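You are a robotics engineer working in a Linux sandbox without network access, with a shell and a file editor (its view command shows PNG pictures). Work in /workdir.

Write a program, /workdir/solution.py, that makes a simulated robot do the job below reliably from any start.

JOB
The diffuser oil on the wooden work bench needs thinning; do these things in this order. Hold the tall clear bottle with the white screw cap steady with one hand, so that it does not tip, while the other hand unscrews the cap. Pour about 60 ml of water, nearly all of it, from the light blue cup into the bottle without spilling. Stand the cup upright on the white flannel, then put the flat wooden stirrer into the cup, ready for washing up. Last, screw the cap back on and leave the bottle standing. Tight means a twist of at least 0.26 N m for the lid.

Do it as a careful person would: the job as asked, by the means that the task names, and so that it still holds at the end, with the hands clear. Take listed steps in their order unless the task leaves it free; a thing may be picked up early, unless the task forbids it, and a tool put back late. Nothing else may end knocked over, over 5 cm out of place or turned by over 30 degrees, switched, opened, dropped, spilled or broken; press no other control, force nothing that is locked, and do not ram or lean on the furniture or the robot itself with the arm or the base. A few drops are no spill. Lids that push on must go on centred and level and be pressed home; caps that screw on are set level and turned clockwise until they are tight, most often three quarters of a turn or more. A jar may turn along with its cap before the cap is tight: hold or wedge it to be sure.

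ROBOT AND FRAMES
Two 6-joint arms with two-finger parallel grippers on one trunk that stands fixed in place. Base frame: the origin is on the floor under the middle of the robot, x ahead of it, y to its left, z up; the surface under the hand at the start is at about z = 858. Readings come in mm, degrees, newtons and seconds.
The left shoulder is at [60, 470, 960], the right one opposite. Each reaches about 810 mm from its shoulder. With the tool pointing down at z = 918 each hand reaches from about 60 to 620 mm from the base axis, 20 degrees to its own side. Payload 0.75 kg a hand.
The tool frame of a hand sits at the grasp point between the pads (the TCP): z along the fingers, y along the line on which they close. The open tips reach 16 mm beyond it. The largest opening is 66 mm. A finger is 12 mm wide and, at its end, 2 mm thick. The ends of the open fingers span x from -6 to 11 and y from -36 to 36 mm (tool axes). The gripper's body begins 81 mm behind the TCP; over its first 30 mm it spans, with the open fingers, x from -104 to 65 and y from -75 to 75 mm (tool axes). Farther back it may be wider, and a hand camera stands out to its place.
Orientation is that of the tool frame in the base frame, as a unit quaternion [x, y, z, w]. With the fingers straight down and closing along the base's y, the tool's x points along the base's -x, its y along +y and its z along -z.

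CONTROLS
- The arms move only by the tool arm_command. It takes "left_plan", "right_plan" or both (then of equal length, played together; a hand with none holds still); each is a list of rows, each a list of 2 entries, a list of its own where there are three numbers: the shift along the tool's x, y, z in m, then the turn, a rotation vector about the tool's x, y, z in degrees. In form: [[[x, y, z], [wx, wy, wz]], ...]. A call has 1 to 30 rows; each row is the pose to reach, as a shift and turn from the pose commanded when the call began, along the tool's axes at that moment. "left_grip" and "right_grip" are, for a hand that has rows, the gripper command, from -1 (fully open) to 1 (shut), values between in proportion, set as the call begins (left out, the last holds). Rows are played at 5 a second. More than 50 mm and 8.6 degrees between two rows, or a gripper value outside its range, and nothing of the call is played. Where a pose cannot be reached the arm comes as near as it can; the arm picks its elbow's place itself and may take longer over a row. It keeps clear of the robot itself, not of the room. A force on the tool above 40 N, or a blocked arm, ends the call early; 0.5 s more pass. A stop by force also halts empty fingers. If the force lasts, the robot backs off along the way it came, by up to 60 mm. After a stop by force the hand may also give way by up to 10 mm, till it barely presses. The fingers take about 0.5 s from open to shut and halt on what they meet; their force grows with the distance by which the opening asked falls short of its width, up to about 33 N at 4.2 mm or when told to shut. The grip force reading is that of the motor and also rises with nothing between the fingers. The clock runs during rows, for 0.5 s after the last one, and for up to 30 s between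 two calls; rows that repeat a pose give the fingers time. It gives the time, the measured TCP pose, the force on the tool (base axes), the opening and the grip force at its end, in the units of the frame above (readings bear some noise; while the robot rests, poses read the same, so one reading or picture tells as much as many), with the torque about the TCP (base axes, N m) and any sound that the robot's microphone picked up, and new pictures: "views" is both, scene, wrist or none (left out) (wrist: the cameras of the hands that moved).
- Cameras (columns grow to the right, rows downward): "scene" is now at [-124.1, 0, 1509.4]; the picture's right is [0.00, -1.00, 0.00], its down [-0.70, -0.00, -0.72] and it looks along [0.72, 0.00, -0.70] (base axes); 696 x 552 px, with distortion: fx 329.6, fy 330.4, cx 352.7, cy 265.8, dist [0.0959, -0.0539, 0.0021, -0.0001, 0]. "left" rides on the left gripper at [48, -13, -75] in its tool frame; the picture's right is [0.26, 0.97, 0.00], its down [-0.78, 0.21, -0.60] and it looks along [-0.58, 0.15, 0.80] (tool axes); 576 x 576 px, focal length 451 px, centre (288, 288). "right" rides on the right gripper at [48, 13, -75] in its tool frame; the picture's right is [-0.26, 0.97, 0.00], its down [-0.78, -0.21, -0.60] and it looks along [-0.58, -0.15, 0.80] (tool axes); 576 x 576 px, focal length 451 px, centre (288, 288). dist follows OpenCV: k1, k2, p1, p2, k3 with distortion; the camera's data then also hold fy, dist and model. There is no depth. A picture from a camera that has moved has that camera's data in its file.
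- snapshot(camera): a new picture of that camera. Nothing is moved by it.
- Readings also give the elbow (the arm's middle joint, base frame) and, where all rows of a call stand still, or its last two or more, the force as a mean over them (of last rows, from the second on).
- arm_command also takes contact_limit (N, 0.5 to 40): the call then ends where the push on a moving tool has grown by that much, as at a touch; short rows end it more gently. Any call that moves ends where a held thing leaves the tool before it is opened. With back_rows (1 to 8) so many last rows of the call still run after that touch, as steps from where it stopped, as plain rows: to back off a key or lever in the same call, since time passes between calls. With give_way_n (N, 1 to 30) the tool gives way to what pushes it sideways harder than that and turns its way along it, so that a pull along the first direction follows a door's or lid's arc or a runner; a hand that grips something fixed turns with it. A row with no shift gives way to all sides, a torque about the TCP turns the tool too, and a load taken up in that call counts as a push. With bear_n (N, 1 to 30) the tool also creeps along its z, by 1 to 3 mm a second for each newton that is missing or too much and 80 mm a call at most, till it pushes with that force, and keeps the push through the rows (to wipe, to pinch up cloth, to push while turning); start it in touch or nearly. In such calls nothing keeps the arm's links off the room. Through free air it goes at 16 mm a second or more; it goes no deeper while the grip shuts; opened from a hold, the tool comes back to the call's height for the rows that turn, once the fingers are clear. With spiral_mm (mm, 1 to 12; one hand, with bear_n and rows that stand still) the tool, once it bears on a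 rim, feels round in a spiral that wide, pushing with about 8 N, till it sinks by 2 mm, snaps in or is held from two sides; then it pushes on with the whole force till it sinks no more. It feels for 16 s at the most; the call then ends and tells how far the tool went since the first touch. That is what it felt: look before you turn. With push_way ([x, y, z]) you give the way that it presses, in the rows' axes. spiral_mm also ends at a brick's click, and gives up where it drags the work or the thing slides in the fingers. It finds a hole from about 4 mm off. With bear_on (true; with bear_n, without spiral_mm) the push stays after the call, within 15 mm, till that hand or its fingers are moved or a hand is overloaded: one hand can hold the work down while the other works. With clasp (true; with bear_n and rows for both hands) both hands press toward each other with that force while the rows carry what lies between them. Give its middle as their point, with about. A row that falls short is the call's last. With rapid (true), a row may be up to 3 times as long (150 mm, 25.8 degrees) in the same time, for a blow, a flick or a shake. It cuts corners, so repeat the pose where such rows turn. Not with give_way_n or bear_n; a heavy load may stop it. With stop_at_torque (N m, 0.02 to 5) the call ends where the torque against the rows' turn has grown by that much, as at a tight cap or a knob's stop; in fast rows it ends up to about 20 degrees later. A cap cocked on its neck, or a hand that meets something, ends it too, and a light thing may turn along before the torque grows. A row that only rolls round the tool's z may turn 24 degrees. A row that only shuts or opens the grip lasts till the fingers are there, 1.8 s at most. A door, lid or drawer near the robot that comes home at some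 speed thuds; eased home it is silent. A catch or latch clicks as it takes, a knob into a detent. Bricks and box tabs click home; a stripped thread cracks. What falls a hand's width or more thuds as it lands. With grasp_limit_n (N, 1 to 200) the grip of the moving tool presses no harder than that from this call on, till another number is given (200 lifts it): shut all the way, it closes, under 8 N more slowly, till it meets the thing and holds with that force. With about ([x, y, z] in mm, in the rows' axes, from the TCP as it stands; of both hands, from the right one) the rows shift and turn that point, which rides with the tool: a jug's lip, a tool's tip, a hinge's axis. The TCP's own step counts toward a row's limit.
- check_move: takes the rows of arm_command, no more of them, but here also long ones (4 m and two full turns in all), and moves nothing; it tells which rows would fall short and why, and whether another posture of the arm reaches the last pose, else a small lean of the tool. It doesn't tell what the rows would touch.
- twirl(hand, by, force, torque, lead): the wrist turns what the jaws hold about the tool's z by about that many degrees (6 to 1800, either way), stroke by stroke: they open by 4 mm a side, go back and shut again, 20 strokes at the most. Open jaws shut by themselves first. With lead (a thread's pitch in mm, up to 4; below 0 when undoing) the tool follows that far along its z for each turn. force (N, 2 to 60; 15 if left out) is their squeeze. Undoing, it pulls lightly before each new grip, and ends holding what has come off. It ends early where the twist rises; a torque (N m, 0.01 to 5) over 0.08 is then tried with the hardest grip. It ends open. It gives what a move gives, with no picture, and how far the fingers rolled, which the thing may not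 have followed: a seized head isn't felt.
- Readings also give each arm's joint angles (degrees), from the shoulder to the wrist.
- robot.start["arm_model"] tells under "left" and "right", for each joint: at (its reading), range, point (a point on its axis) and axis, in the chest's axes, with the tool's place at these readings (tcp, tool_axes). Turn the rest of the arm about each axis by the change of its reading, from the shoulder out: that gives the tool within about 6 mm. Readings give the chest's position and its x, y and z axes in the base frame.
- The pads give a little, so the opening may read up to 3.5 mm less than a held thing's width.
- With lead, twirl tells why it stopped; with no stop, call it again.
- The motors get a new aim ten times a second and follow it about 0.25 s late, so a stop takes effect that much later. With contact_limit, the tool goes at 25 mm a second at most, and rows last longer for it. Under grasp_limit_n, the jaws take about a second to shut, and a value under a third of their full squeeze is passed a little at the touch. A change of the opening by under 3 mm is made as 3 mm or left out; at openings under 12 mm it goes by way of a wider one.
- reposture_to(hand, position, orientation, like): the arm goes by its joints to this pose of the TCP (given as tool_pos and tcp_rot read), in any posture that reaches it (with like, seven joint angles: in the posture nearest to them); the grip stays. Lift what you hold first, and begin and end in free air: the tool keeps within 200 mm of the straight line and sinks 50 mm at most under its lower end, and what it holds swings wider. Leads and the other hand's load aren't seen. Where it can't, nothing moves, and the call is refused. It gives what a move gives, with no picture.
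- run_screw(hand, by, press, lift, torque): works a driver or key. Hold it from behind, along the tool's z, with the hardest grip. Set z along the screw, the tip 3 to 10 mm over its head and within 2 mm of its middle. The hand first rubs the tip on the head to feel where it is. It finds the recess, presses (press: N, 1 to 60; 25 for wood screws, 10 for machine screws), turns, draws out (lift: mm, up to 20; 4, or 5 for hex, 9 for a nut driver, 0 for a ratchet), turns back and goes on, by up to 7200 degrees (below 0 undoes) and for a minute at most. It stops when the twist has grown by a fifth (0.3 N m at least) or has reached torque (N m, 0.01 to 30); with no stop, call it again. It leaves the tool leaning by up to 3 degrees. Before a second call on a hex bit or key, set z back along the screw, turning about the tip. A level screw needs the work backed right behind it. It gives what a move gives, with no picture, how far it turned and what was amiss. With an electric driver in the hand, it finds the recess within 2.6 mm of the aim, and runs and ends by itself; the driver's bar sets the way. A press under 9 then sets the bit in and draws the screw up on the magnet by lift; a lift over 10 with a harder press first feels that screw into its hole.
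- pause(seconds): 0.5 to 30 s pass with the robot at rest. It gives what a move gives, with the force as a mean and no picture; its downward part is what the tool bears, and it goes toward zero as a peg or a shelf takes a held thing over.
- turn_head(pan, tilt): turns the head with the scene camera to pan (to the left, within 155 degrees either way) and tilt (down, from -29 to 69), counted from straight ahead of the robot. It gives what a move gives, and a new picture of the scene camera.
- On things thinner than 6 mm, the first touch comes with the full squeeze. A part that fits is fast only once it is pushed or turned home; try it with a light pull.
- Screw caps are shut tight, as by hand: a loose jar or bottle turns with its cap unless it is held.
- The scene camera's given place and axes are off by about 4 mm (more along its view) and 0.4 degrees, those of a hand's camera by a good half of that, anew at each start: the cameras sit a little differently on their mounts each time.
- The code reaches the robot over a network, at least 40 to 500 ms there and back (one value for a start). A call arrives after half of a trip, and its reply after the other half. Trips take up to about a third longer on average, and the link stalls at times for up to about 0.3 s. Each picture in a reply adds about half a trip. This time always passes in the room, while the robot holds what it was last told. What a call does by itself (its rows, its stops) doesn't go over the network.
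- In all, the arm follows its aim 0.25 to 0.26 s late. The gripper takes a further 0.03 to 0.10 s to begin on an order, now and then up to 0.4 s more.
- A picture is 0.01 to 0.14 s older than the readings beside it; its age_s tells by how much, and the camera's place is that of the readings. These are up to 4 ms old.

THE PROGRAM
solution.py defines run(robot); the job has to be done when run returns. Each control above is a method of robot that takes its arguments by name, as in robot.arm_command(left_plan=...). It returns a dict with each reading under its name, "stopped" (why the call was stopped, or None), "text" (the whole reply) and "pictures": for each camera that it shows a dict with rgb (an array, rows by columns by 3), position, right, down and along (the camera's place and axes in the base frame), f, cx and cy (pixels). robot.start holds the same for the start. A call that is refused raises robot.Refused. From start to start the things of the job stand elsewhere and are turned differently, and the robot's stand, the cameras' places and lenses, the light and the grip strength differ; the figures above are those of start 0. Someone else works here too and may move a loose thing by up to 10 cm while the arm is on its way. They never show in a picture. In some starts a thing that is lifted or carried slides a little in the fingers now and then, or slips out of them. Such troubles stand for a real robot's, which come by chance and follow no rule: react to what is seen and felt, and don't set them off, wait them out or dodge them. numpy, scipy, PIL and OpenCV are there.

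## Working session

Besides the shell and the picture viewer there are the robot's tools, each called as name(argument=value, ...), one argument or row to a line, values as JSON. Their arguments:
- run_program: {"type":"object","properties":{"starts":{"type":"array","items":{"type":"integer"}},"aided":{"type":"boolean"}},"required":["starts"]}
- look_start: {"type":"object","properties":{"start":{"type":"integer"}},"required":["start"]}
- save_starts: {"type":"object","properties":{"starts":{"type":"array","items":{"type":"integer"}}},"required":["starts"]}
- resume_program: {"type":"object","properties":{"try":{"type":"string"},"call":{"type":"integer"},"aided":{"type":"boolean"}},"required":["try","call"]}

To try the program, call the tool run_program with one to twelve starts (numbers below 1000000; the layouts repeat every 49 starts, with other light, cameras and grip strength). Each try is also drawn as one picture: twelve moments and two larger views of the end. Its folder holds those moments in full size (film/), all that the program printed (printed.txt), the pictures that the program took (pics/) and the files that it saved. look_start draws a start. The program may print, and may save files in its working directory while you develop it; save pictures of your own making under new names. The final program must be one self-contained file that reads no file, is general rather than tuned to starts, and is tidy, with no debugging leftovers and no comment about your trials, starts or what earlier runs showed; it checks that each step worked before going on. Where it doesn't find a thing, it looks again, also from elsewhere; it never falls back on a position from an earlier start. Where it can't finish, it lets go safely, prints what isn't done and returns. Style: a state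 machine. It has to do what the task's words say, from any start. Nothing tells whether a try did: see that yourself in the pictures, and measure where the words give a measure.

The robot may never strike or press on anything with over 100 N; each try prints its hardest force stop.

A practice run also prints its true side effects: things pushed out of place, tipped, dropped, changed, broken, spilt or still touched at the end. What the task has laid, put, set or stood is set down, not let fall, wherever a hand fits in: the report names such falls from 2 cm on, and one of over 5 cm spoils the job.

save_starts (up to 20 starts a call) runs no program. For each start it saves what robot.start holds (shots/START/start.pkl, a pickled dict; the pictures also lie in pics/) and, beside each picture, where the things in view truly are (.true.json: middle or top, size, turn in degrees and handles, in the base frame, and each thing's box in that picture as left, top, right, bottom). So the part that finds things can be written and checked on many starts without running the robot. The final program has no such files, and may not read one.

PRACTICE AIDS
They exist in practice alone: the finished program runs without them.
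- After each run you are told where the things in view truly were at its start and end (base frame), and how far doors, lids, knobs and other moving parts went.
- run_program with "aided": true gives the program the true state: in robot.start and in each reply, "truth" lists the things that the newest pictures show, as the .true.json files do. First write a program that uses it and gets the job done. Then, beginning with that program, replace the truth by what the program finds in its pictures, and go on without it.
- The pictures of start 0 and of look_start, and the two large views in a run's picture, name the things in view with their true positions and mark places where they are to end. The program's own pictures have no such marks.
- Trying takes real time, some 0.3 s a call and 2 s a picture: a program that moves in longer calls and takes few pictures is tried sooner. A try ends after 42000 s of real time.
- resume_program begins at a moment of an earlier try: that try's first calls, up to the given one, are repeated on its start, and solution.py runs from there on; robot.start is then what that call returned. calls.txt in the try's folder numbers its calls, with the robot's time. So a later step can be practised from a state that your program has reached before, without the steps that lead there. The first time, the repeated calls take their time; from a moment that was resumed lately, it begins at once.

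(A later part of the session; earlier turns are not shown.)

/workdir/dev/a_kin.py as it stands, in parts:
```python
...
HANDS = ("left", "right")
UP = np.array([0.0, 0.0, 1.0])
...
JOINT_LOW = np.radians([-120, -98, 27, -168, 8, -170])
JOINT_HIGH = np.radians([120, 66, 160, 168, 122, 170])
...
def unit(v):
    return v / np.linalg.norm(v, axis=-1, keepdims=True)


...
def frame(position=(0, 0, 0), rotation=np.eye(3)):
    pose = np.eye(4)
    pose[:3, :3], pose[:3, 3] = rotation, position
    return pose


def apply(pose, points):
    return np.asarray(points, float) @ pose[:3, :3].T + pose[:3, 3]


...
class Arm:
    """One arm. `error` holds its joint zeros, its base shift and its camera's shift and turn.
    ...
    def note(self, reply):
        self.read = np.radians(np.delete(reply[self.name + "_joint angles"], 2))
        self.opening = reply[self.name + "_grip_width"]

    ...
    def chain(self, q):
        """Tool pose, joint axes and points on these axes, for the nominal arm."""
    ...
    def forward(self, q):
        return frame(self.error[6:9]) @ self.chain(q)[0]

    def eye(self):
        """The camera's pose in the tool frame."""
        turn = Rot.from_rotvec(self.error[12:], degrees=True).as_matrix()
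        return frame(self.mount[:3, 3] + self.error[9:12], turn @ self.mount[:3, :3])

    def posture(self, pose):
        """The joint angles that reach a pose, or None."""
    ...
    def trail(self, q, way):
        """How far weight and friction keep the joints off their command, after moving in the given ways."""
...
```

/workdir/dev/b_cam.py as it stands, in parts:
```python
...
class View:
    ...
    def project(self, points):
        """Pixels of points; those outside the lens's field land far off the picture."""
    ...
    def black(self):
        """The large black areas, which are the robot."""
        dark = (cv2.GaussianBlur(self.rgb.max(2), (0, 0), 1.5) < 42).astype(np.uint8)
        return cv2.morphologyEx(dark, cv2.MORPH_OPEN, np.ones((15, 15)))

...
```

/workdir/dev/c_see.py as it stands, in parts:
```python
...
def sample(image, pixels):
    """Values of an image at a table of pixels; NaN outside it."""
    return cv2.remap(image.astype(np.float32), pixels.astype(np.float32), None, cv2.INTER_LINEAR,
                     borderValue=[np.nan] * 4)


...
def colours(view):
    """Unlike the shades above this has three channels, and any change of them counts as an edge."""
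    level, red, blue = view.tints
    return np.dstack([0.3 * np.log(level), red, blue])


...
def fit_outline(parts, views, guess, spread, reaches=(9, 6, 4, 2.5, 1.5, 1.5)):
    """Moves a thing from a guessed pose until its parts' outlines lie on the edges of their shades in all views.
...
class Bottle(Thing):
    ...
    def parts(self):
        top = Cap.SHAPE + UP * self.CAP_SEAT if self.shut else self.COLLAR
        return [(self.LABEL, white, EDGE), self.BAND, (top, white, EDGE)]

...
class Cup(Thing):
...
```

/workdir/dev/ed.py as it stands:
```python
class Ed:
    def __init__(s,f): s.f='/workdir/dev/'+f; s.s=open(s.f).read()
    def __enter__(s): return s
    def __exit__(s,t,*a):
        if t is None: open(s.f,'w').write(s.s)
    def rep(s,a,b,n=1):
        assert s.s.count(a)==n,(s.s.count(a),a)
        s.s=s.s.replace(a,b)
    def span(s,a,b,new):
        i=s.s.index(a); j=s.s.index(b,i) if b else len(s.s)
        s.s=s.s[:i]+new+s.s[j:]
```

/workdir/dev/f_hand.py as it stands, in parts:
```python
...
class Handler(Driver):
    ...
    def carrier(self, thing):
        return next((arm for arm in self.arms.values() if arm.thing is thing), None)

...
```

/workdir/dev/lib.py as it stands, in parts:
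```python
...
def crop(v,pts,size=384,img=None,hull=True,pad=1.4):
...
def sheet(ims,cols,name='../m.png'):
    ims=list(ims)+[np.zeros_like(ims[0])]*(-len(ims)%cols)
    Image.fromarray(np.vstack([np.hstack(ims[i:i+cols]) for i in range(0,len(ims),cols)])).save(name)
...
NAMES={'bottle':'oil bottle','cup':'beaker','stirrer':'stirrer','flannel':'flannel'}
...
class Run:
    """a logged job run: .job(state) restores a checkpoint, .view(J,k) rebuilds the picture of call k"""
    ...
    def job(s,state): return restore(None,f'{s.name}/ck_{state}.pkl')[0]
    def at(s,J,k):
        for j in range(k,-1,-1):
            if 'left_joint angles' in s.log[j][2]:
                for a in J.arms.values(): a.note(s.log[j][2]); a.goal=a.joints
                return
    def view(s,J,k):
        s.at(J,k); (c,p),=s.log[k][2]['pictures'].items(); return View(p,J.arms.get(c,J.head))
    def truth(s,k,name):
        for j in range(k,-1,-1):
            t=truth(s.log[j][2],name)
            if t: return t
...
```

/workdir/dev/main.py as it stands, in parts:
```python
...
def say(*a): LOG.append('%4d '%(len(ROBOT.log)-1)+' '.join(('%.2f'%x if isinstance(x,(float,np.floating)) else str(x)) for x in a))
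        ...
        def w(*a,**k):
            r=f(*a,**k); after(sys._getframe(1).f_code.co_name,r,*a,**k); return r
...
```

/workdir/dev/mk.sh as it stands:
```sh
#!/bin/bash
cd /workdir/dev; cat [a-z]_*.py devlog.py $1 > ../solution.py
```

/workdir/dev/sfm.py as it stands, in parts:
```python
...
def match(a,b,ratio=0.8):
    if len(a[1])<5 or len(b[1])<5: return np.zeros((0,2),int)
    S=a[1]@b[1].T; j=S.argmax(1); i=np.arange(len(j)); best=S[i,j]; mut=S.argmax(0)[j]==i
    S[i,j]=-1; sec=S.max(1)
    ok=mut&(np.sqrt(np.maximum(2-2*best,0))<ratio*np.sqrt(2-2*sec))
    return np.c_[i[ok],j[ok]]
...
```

View /workdir/m.png

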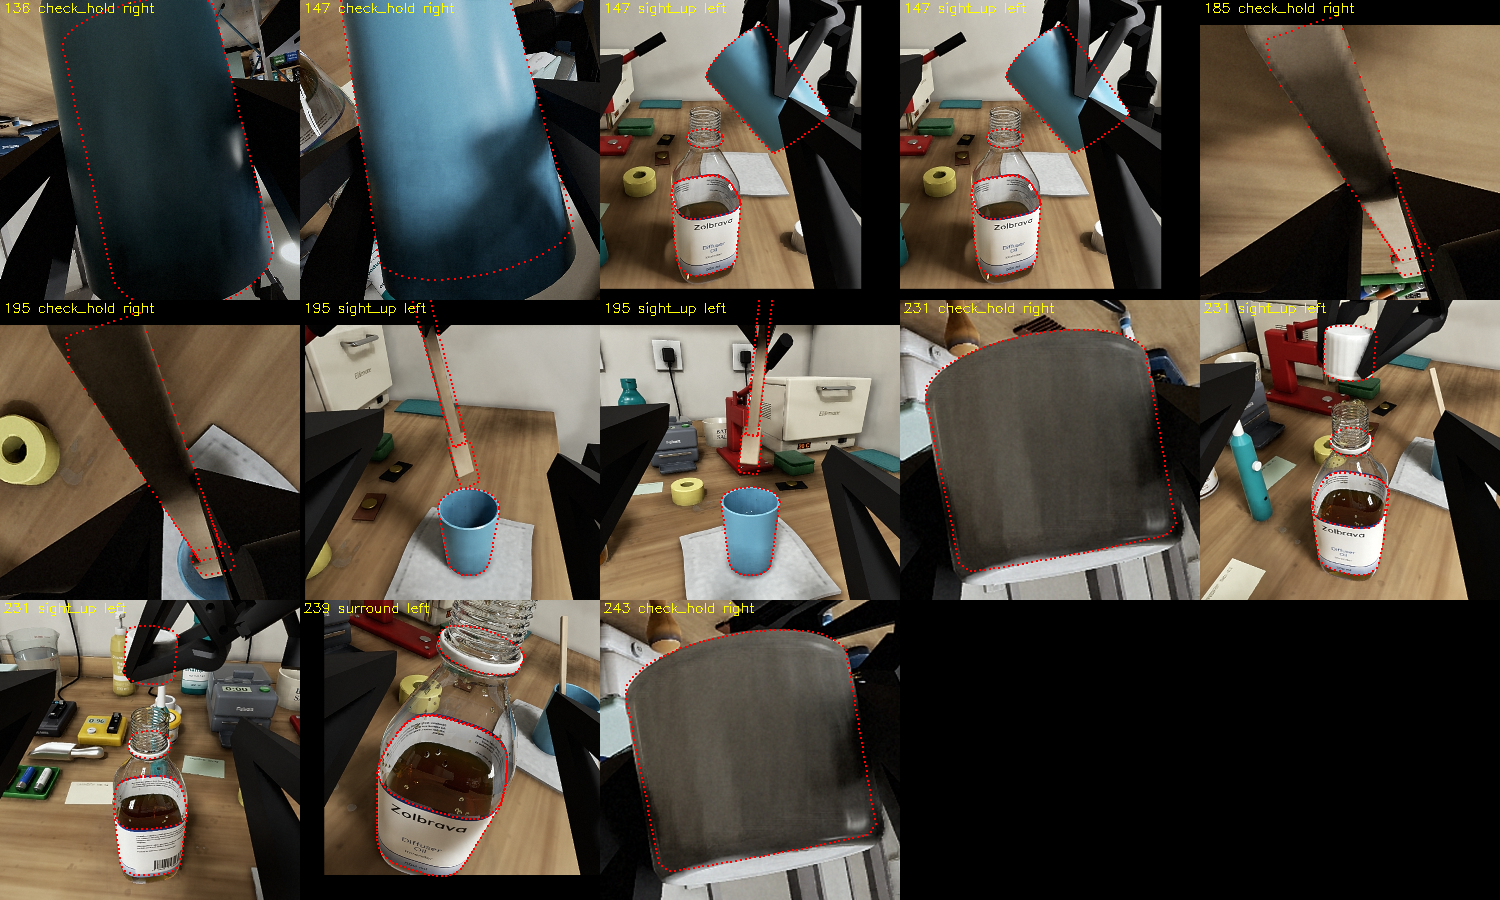

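```bash
cd /workdir/dev; cat > exp13.py <<'E'
def run(robot):
    r=robot.start
    def st(s,r):
        b,l=truth(r,'oil bottle'),truth(r,'lid'); print(s,r['right_tool_pos'],r['right_force'],np.subtract(l['centre'],b['centre']),l['tilt'],b['tilt'])
    Rm=Rot.from_quat(r['right_tcp_rot']).as_matrix(); st('0',r)
    r=robot.arm_command(right_plan=[[[0,0,0],[0,0,0]]]*5,bear_n=8,spiral_mm=5,push_way=(Rm.T@[0,0,-1.]).tolist()); st('sp',r); print(r['clock']-robot.start['clock'],r['stopped'],[l for l in r['text'].split('\n') if 'mm' in l][:3])
E
./mk.sh exp13.py
cat > fr.py <<'E'
from lib import *
def data(name):
    R=Run(name); arms={h:Arm(h,R.log[0][2]) for h in HANDS}; D={h:[] for h in HANDS}
    for k,(n,kw,r) in enumerate(R.log):
        for h,a in arms.items():
            if n=='reposture_to' and kw['hand']==h: a.aim=np.radians(np.delete(kw['like'],2))
            if n=='arm_command' and h+'_plan' in kw:
                P=a.chain(a.aim)[0]; qs=[a.posture(P@frame(np.array(s)*1000,Rot.from_rotvec(w,degrees=True).as_matrix())) for s,w in kw[h+'_plan']]
                if r['stopped'] or any(q is None for q in qs): return arms,D
                a.aim=qs[-1]; a.note(r); D[h].append((k,np.array(qs),a.read.copy(),a.opening))
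    return arms,D
if __name__=='__main__':
  JOINT_LOW[:]-=0.1; JOINT_HIGH[:]+=.1; out={}
  for name in ('025_start1','025_start3','025_start16','024_start30'):
    arms,D=data(name)
    for h,a in arms.items():
        rows=[]; prev=None
        for k,qs,read,op in D[h]:
            if prev is not None and len(qs)>6:
                v=np.degrees(qs[-1]-qs[-5]); way=np.where((abs(v)>1.0)&(np.sign(qs[-1]-qs[-2])==np.sign(v)),np.sign(v),np.nan)
                s=a.trail(read,0); f=a.trail(read,1)-s
                rows.append((np.degrees(read-qs[-1]),np.degrees(s),np.degrees(f)*way,v))
            prev=read
        rows=np.array(rows); o=name[4:]+h[0]; out[o]=rows
        for j in range(6):
            y,s,f,v=rows[np.isfinite(rows[:,2,j]),:,j].T; A=np.c_[s,f,np.ones(len(y))]; w=np.ones(len(y))
            for _ in range(8): x=np.linalg.lstsq(np.r_[A*w[:,None],.1*np.eye(3)],np.r_[y*w,.1,.1,0],rcond=None)[0]; e=y-A@x; w=1/np.sqrt(1+(e/.1)**2)
            o+=' |%.2f %.2f %.2f ~%.2f'%(*x,1.5*np.median(abs(e)))
        print(o)
  pickle.dump(out,open('/tmp/fr.pkl','wb'))
E
python3 -W ignore fr.py
```

```text
start1l |1.00 1.37 0.04 ~0.12 |0.93 0.97 0.02 ~0.17 |1.44 1.91 -0.32 ~0.20 |0.99 1.04 0.02 ~0.19 |1.08 1.09 0.04 ~0.19 |1.00 1.27 -0.01 ~0.12
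start1r |1.00 1.01 -0.03 ~0.13 |0.90 0.98 0.07 ~0.10 |1.21 1.36 -0.20 ~0.23 |1.15 1.64 0.13 ~0.17 |1.56 0.98 0.14 ~0.12 |1.00 1.20 -0.14 ~0.16
start3l |1.00 1.17 0.05 ~0.09 |1.12 1.07 -0.21 ~0.21 |0.54 1.72 0.07 ~0.34 |1.20 2.17 0.01 ~0.14 |0.15 0.83 0.06 ~0.23 |1.00 1.33 0.01 ~0.34
start3r |1.00 1.15 -0.04 ~0.08 |1.03 0.98 -0.07 ~0.12 |0.73 1.71 -0.05 ~0.22 |1.17 2.14 0.01 ~0.20 |1.19 1.02 0.02 ~0.21 |1.00 1.11 0.01 ~0.30
start16l |1.00 0.99 -0.01 ~0.14 |0.89 0.92 0.00 ~0.13 |0.40 1.44 0.18 ~0.18 |1.09 1.43 0.01 ~0.17 |2.22 0.95 0.00 ~0.16 |1.00 0.89 -0.11 ~0.22
start16r |1.00 1.35 0.02 ~0.06 |0.96 1.00 0.02 ~0.04 |0.74 1.84 -0.03 ~0.12 |1.41 2.33 0.04 ~0.15 |0.43 1.00 -0.03 ~0.09 |1.00 1.19 -0.05 ~0.33
start30l |1.00 1.53 0.05 ~0.13 |0.90 0.97 -0.01 ~0.18 |-0.15 1.36 0.45 ~0.21 |1.49 2.11 0.07 ~0.23 |1.48 1.20 0.03 ~0.24 |1.00 0.96 -0.13 ~0.22
start30r |1.00 1.43 0.05 ~0.13 |1.14 1.06 -0.16 ~0.25 |1.38 1.60 -0.47 ~0.18 |1.16 1.42 -0.00 ~0.14 |0.62 0.65 0.04 ~0.26 |1.00 1.19 -0.03 ~0.11
```

resume_program(
  try="025_start3",
  call=247,
  aided=true,
)

```text
start 3: the program ran to its end; ended at 593 s after 1 calls; force stops 0; side effects: scent oil is still touched; scent oil/cap is still touched; picture: runs/026_start3/film.png
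truly, at the start (base frame, mm): diffuser oil bottle middle [525.0, -37.0, 958.0], turned -173.0 degrees; soaking beaker middle [421.0, 330.0, 894.0], turned -129.0 degrees; face flannel middle [422.0, -234.0, 854.0], its own corners [[352.0, -144.0, 854.0], [332.0, -300.0, 854.0], [488.0, -322.0, 854.0], [508.0, -166.0, 854.0]], 100% lying open; wooden stirrer middle [399.0, 84.0, 854.0], turned 33.0 degrees; stud press lever middle [645.0, -384.0, 1079.0], turned to -0.0 degrees (shut 0.0, open 32.0); leather tab middle [577.0, -418.0, 856.0], turned -108.0 degrees; leather tab middle [587.0, -318.0, 856.0], turned -88.0 degrees
truly, at the end (base frame, mm): diffuser oil bottle middle [528.0, -37.0, 958.0], turned -174.0 degrees; soaking beaker middle [421.0, -235.0, 899.0], turned -150.0 degrees; face flannel middle [422.0, -234.0, 854.0], its own corners [[352.0, -144.0, 854.0], [332.0, -300.0, 854.0], [488.0, -322.0, 854.0], [508.0, -166.0, 854.0]], 100% lying open; wooden stirrer middle [442.0, -249.0, 939.0], turned 146.0 degrees; lid middle [528.0, -37.0, 1057.0], turned -154.0 degrees; electric toothbrush middle [672.0, -55.0, 959.0], turned -96.0 degrees; laundry tag middle [643.0, 58.0, 851.0], turned -91.0 degrees; label roll middle [627.0, -211.0, 866.0], turned -96.0 degrees; rechargeable battery middle [661.0, 141.0, 862.0], turned -96.0 degrees; laundry tag middle [710.0, -139.0, 851.0], turned -103.0 degrees; rechargeable battery middle [664.0, 171.0, 862.0], turned -96.0 degrees; lid middle [802.0, -68.0, 899.0], turned -96.0 degrees; salt scoop middle [737.0, 120.0, 866.0], turned -96.0 degrees; battery tray middle [666.0, 187.0, 857.0], turned -96.0 degrees; battery tester test button middle [791.0, 77.0, 877.0], slid to -0.0 (shut 0.0, open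 3.0); leather tab middle [587.0, -318.0, 856.0], turned -88.0 degrees
truly, parts that move: stud press lever turns from 0 (shut) to 32 (open) degrees: -0 at the start, -0 to -0 on the way, -0 at the end; stud press ram slides from 0 (shut) to 37 (open) mm: 0 at the start, 0 to 0 on the way, 0 at the end; hot towel cabinet door turns from 0 (shut) to 88 (open) degrees: 0 at the start, 0 to 0 on the way, 0 at the end; right bench unit top drawer slides from 0 (shut) to 504 (open) mm: 0 at the start, 0 to 0 on the way, 0 at the end; bench cupboard door turns from 0 (shut) to 100 (open) degrees: 0 at the start, 0 to 0 on the way, 0 at the end; battery tester test button slides from 0 (shut) to 3 (open) mm: -0 at the start, -0 to -0 on the way, -0 at the end
0 [527.5, -41.9, 1093.6] [-11.0, -7.7, -0.1] [ -3.  -1. 122.] 5 0
sp [532.1, -41.5, 1069.7] [-3.2, -3.2, 1.0] [ 0.  0. 99.] 3 0
6.2000000000000455 stopped in row 5 (right hand): it sank and bears again, or is held from two sides; the commanded pose is now the measured one ['stopped in row 5 (right hand): it sank and bears again, or is held from two sides; the commanded pose is now the measured one']
```

```bash
cd /workdir/dev; cat > t3.py <<'E'
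from fr import *
np.set_printoptions(precision=2)
JOINT_LOW[:]-=0.1; JOINT_HIGH[:]+=.1
R=Run('025_start3'); arms,D=data('025_start3'); a=arms['right']
E=[]
for n,kw,r in R.log:
    if 'right_tool_pos' in r: a.note(r); E.append(a.chain(a.read)[0][:3,3]-r['right_tool_pos'])
print('fk-pos',np.mean(E,0),np.std(E,0),R.log[236][2]['right_tool_pos'],R.log[238][2]['right_tool_pos'])
prev=None
for k,qs,read,op in D['right']:
    if 125<=k<=133 or 242<=k<=247 or 208<=k<=216:
        s=a.trail(read,0); f=s-a.trail(read,1)
        print(k,len(qs),'daim',np.degrees(qs[-1]-pa)[:5],'dread',np.degrees(read-prev)[:5],'defl',np.degrees(read-qs[-1]-s)[:5],'f',np.degrees(f)[1:3])
    prev=read; pa=qs[-1]
E
python3 -W ignore t3.py | tr -s ' '
```

```text
fk-pos [0.12 0.02 0.07] [0.22 0.23 0.36] [528.8, -41.2, 1127.3] [528.8, -41.2, 1127.4]
125 26 daim [ 1.82 15.85 -17.14 -32.24 1.06] dread [ 1.8 16.2 -16.4 -31.5 0.9] defl [-0.18 -1.07 0.19 0.15 0.12] f [1.34 0.29]
127 7 daim [ 2.73 8.84 -12.1 -4.83 -1.6 ] dread [ 2.6 8.7 -11.8 -4.6 -1.5] defl [-0.31 -1.33 0.48 0.37 0.21] f [1.41 0.3 ]
128 2 daim [ 0.14 -2.86 -0.17 -0.23 -0. ] dread [ 0.2 -0.2 -0.6 -1. 0. ] defl [-0.24 1.33 0.04 -0.4 0.21] f [1.42 0.3 ]
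129 2 daim [0. 2.87 0.72 0.46 0. ] dread [0. 0. 0.3 0.5 0. ] defl [-0.24 -1.53 -0.38 -0.37 0.21] f [1.42 0.3 ]
131 5 daim [ 1.4 5.8 -9.1 -4.32 0.27] dread [ 1.4 6. -8.2 -3.7 0. ] defl [-0.25 -1.4 0.52 0.25 -0.07] f [1.46 0.3 ]
132 2 daim [ 0. -0. -0.17 -0.12 0.34] dread [ 0.1 0.2 -0.6 -0.7 0.3] defl [-0.15 -1.21 0.09 -0.33 -0.11] f [1.46 0.3 ]
133 2 daim [-0.33 -2.99 0.72 0.41 -0.6 ] dread [-0.1 -0.5 -0.1 0.6 0. ] defl [ 0.09 1.28 -0.74 -0.14 0.49] f [1.46 0.3 ]
208 4 daim [ 0. 0. -0. 0. 0.] dread [0. 0.1 0. 0.1 0. ] defl [-0.17 -0.91 -0.61 0.1 0.26] f [1.16 0.29]
209 7 daim [ -1.69 7.84 9.7 -37.86 -16.29] dread [ -1.5 7.6 9.9 -37.3 -16.6] defl [ 0.02 -1.21 -0.37 0.55 -0.02] f [1.19 0.27]
211 5 daim [-2.32 3.12 -1.96 -1.31 -2.62] dread [-2.2 3.1 -1. -1.9 -2.5] defl [ 0.15 -1.26 0.6 -0.04 0.1 ] f [1.22 0.27]
212 2 daim [ 0. -0. -0.29 0.29 0.59] dread [-0.1 0.1 -0.4 0.2 0.2] defl [ 0.05 -1.17 0.49 -0.13 -0.29] f [1.22 0.27]
214 5 daim [-2.37 3.14 -1.1 -1.89 -3.33] dread [-2.3 3. -1.5 -1.6 -2.7] defl [ 0.11 -1.35 0.1 0.17 0.35] f [1.24 0.27]
215 2 daim [ 0. 0.1 0.66 -0.07 -0.11] dread [-0.1 0.1 0. 0. -0.3] defl [ 0.01 -1.34 -0.57 0.24 0.16] f [1.24 0.27]
216 2 daim [ 0.34 0. 0.39 -0.07 0.59] dread [ 0.2 0.1 0.5 -0.3 0.3] defl [-0.13 -1.24 -0.45 0.01 -0.13] f [1.24 0.27]
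242 3 daim [ 0.21 -0.35 0.85 -0.53 0.23] dread [ 0. -0.5 0.5 -0.1 -0.4] defl [-0.2 1.02 -0.53 0.37 0.02] f [1.31 0.31]
244 8 daim [-0.02 -1.68 8.99 2.82 -6.85] dread [ 0. -1.2 8.1 2.3 -6. ] defl [-0.18 1.51 -1.43 -0.15 0.87] f [1.3 0.31]
245 2 daim [ 0.24 -0.1 0.71 -0.27 -0.34] dread [ 0.2 -0.3 1. -0.3 -0.6] defl [-0.22 1.32 -1.13 -0.18 0.61] f [1.3 0.31]
246 2 daim [ 0. 2.67 -0.68 0.3 0.61] dread [0. 0. 0.2 0.5 0. ] defl [-0.22 -1.35 -0.25 0.03 0.01] f [1.3 0.31]
247 2 daim [-0. 0.17 -0.37 -0.33 0.2 ] dread [ 0. 0. 0. -0.2 -0.1] defl [-0.22 -1.52 0.12 0.16 -0.29] f [1.3 0.31]
```

```bash
cd /workdir/dev; cat > slide.py <<'E'
from lib import *
import re
np.set_printoptions(precision=0)
for name in sys.argv[1:]:
    R=Run(name); J=R.job(sorted(glob.glob(f'/workdir/runs/{name}/ck_*'))[0].split('ck_')[1][:-4])
    for l in open(f'/workdir/runs/{name}/say.txt'):
        m=re.match(r' *(\d+) shut (\w+) (cup|stirrer)',l)
        if not m: continue
        k=int(m[1])-1; a=J.arms[m[2]]; o=f'{name[4:]} {m[2]} {m[3]}'; last=None
        for j in range(k,len(R.log)):
            R.at(J,j); t=truth(R.log[j][2],NAMES[m[3]])
            if j>k and a.opening>(62 if m[3]=='cup' else 20): break
            if t:
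                p=apply(getattr(J,m[3]).grips[0][1]@np.linalg.inv(a.pose),t['centre'])
                if last is None or np.linalg.norm(p-last)>2.2: o+=f' {j}:{p}t{t["tilt"]}'; last=p
        print(o.replace('.','').replace('  ',' '))
E
python3 -W ignore slide.py 025_start1 025_start3 025_start16 024_start30; grep -h 'held cup\|offset' ../runs/025_start1*/say.txt | tr -s ' '
```

```text
start1 left cup 94:[ 3 -2 39]t0 98:[ 2 1 38]t1 99:[ 4 3 41]t47 115:[ 3 2 43]t70 118:[ 1 1 37]t6 120:[-0 3 39]t6 128:[ 0 5 37]t2
start3 left cup 106:[-3 -0 43]t0 110:[-8 1 43]t1
start3 right cup 133:[-4 0 34]t0 137:[-6 1 33]t3 148:[-6 1 31]t51 156:[-6 2 33]t0 158:[-6 3 36]t3
start3 right stirrer 182:[-8 -4 1]t0 183:[-8 1 0]t0 186:[-6 2 5]t68
start16 left cup 106:[ 2 2 48]t0 110:[-1 0 45]t2 111:[-2 -2 44]t46 123:[-5 -3 44]t72 124:[-4 -3 41]t97 126:[-1 1 45]t3
start16 right cup 143:[-0 -0 47]t0 147:[-2 0 47]t2
start30 left cup 100:[-1 -3 41]t0 101:[-0 -5 41]t0 104:[ 2 -5 38]t3 105:[ 3 -3 39]t46
 97 check_hold held cup [-1.9 0.6 0.2 0.3 1.2 -0. ] 0.96
 109 check_hold held cup [-0.5 -0.2 -0.3 -0.3 0.5 0. ] 0.89
 109 sight_up held cup [ 5.1 -1.7 -4.2 0.8 -2. 0.1] 0.96
 109 offset [0.3 4.2 1.7]
 124 check_hold held cup [ 2.2 -0. -0.4 0. -3.3 0. ] 0.96
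 109 check_hold held cup [-3.5 -0.3 -0.8 -0.5 1.9 -0. ] 0.89
 117 check_hold held cup [ 0.1 -0.1 -0.2 -0.2 0.1 -0.1] 0.85
 117 sight_up held cup [ 2.1 -1.1 -0.8 0.2 -1.8 -0.2] 0.92
 117 offset [ 0.3 1.2 -1. ]
 129 check_hold held cup [ 0.8 -0.1 0. 0. -1.8 -0. ] 0.95
 146 check_hold held cup [-3.9 0.6 -0.3 0.1 2.1 -0. ] 0.99
```

```bash
cd /workdir/dev; python3 - <<'E'
from ed import Ed
with Ed('b_cam.py') as e:
    e.rep('''        dark = (cv2.GaussianBlur(self.rgb.max(2), (0, 0), 1.5) < 42).astype(np.uint8)
''','''        soft = cv2.GaussianBlur(self.rgb.astype(np.float32), (0, 0), 1.5)
        dark = ((soft.max(2) < 41) & (soft[..., 1:].mean(2) < 1.3 * soft[..., 0] + 3)).astype(np.uint8)
''')
with Ed('a_kin.py') as e:
    e.rep('''        self.read = np.radians(np.delete(reply[self.name + "_joint angles"], 2))
''','''        """Takes the readings. The joint angles are rounded, so the finer tool position refines them."""
        q = np.radians(np.delete(reply[self.name + "_joint angles"], 2))
        pose, axes, points = self.chain(q)
        levers = np.cross(axes, pose[:3, 3] - points)
        self.read = q + levers @ np.linalg.solve(levers.T @ levers + 1e4 * np.eye(3),
                                                 reply[self.name + "_tool_pos"] - pose[:3, 3])
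''')
E
cat > t3.py <<'E'
from lib import *
import re
ims=[]
for name in ('025_start1','025_start3','025_start16','024_start30'):
    R=Run(name); J=R.job('pour'); L=open(f'/workdir/runs/{name}/say.txt').read().split('\n')
    for i,l in enumerate(L):
        m=re.match(r' *(\d+) shut (\w+) cup',l)
        if not m: continue
        k=int(m[1]); ks=[j for j in range(k) if R.log[j][0]=='snapshot'][-3:]; V=[R.view(J,j) for j in ks]
        t=R.truth(k-1,'beaker'); g=frame([*t['centre'][:2],J.bench.z])
        p,sh=fit_outline(Cup.parts,V,g,[5,5,3,0,0,0]); o=f'{name[4:]} {m[2][0]} yaw-heading {(t["yaw"]-np.degrees(np.arctan2(*V[2].tool[1::-1,2])))%180:.0f} '
        for v in V[1:]:
            side=unit(np.cross(UP,p[:3,3]-v.origin)); D=np.linalg.norm((p[:3,3]-v.origin)[:2]); rs=[]
            for z in (4,15,30,45,60,75,83):
                rr=np.arange(24,39,.1); w=[]
                for s in (1,-1):
                    pr=sample(colours(v),v.project(p[:3,3]+UP*z+s*side*rr[:,None])[None])[0]; d=np.linalg.norm(ndimage.gaussian_filter1d(pr,2,axis=0,order=1),axis=1)
                    w.append(rr[np.argmax(d)] if np.isfinite(d[:125]).all() else np.nan)
                w=np.mean(w); rs.append(w*D/np.hypot(D,w))
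            o+=str(np.array(rs))
        print(o); v=R.view(J,k+2); ims.append(crop(v,apply(v.tool@np.linalg.inv(R.view(J,ks[-1]).carrier.forward(0*v.read+(R.at(J,k) or J.arms[m[2]].joints)))@p,Cup.parts[0][0]),size=250))
print('model',27.3+np.array([4,15,30,45,60,75,83])*5.4/85.5); sheet(ims,6)
E
python3 -W ignore t3.py
```

```text
start1 l yaw-heading 102 [ nan 28.9 29.5 32.  31.2 31.8 32.4][ nan 28.8  nan  nan  nan 32.3 32.5]
start3 l yaw-heading 6 [28.9 29.4 30.  31.  33.9 33.1 33.3][28.9 29.4  nan  nan  nan 32.8 33.2]
start3 r yaw-heading 128 [28.6 29.2 30.9 31.  31.9 33.9 34.1][28.6  nan  nan  nan  nan 33.2  nan]
start16 l yaw-heading 107 [28.6 29.1 30.1 30.8 33.6 32.7 33.6][28.5 28.9 29.8  nan 35.5 32.  33.7]
start16 r yaw-heading 17 [ nan 29.1 30.2 30.8 36.1 33.  33.2][ nan 29.2 30.1  nan  nan 32.6 32.9]
start30 l yaw-heading 82 [28.8 29.4 32.3 30.9 32.5 32.4 33. ][28.6 29.1 31.8  nan  nan 32.3 32.7]
model [27.6 28.2 29.2 30.1 31.1 32.  32.5]
```

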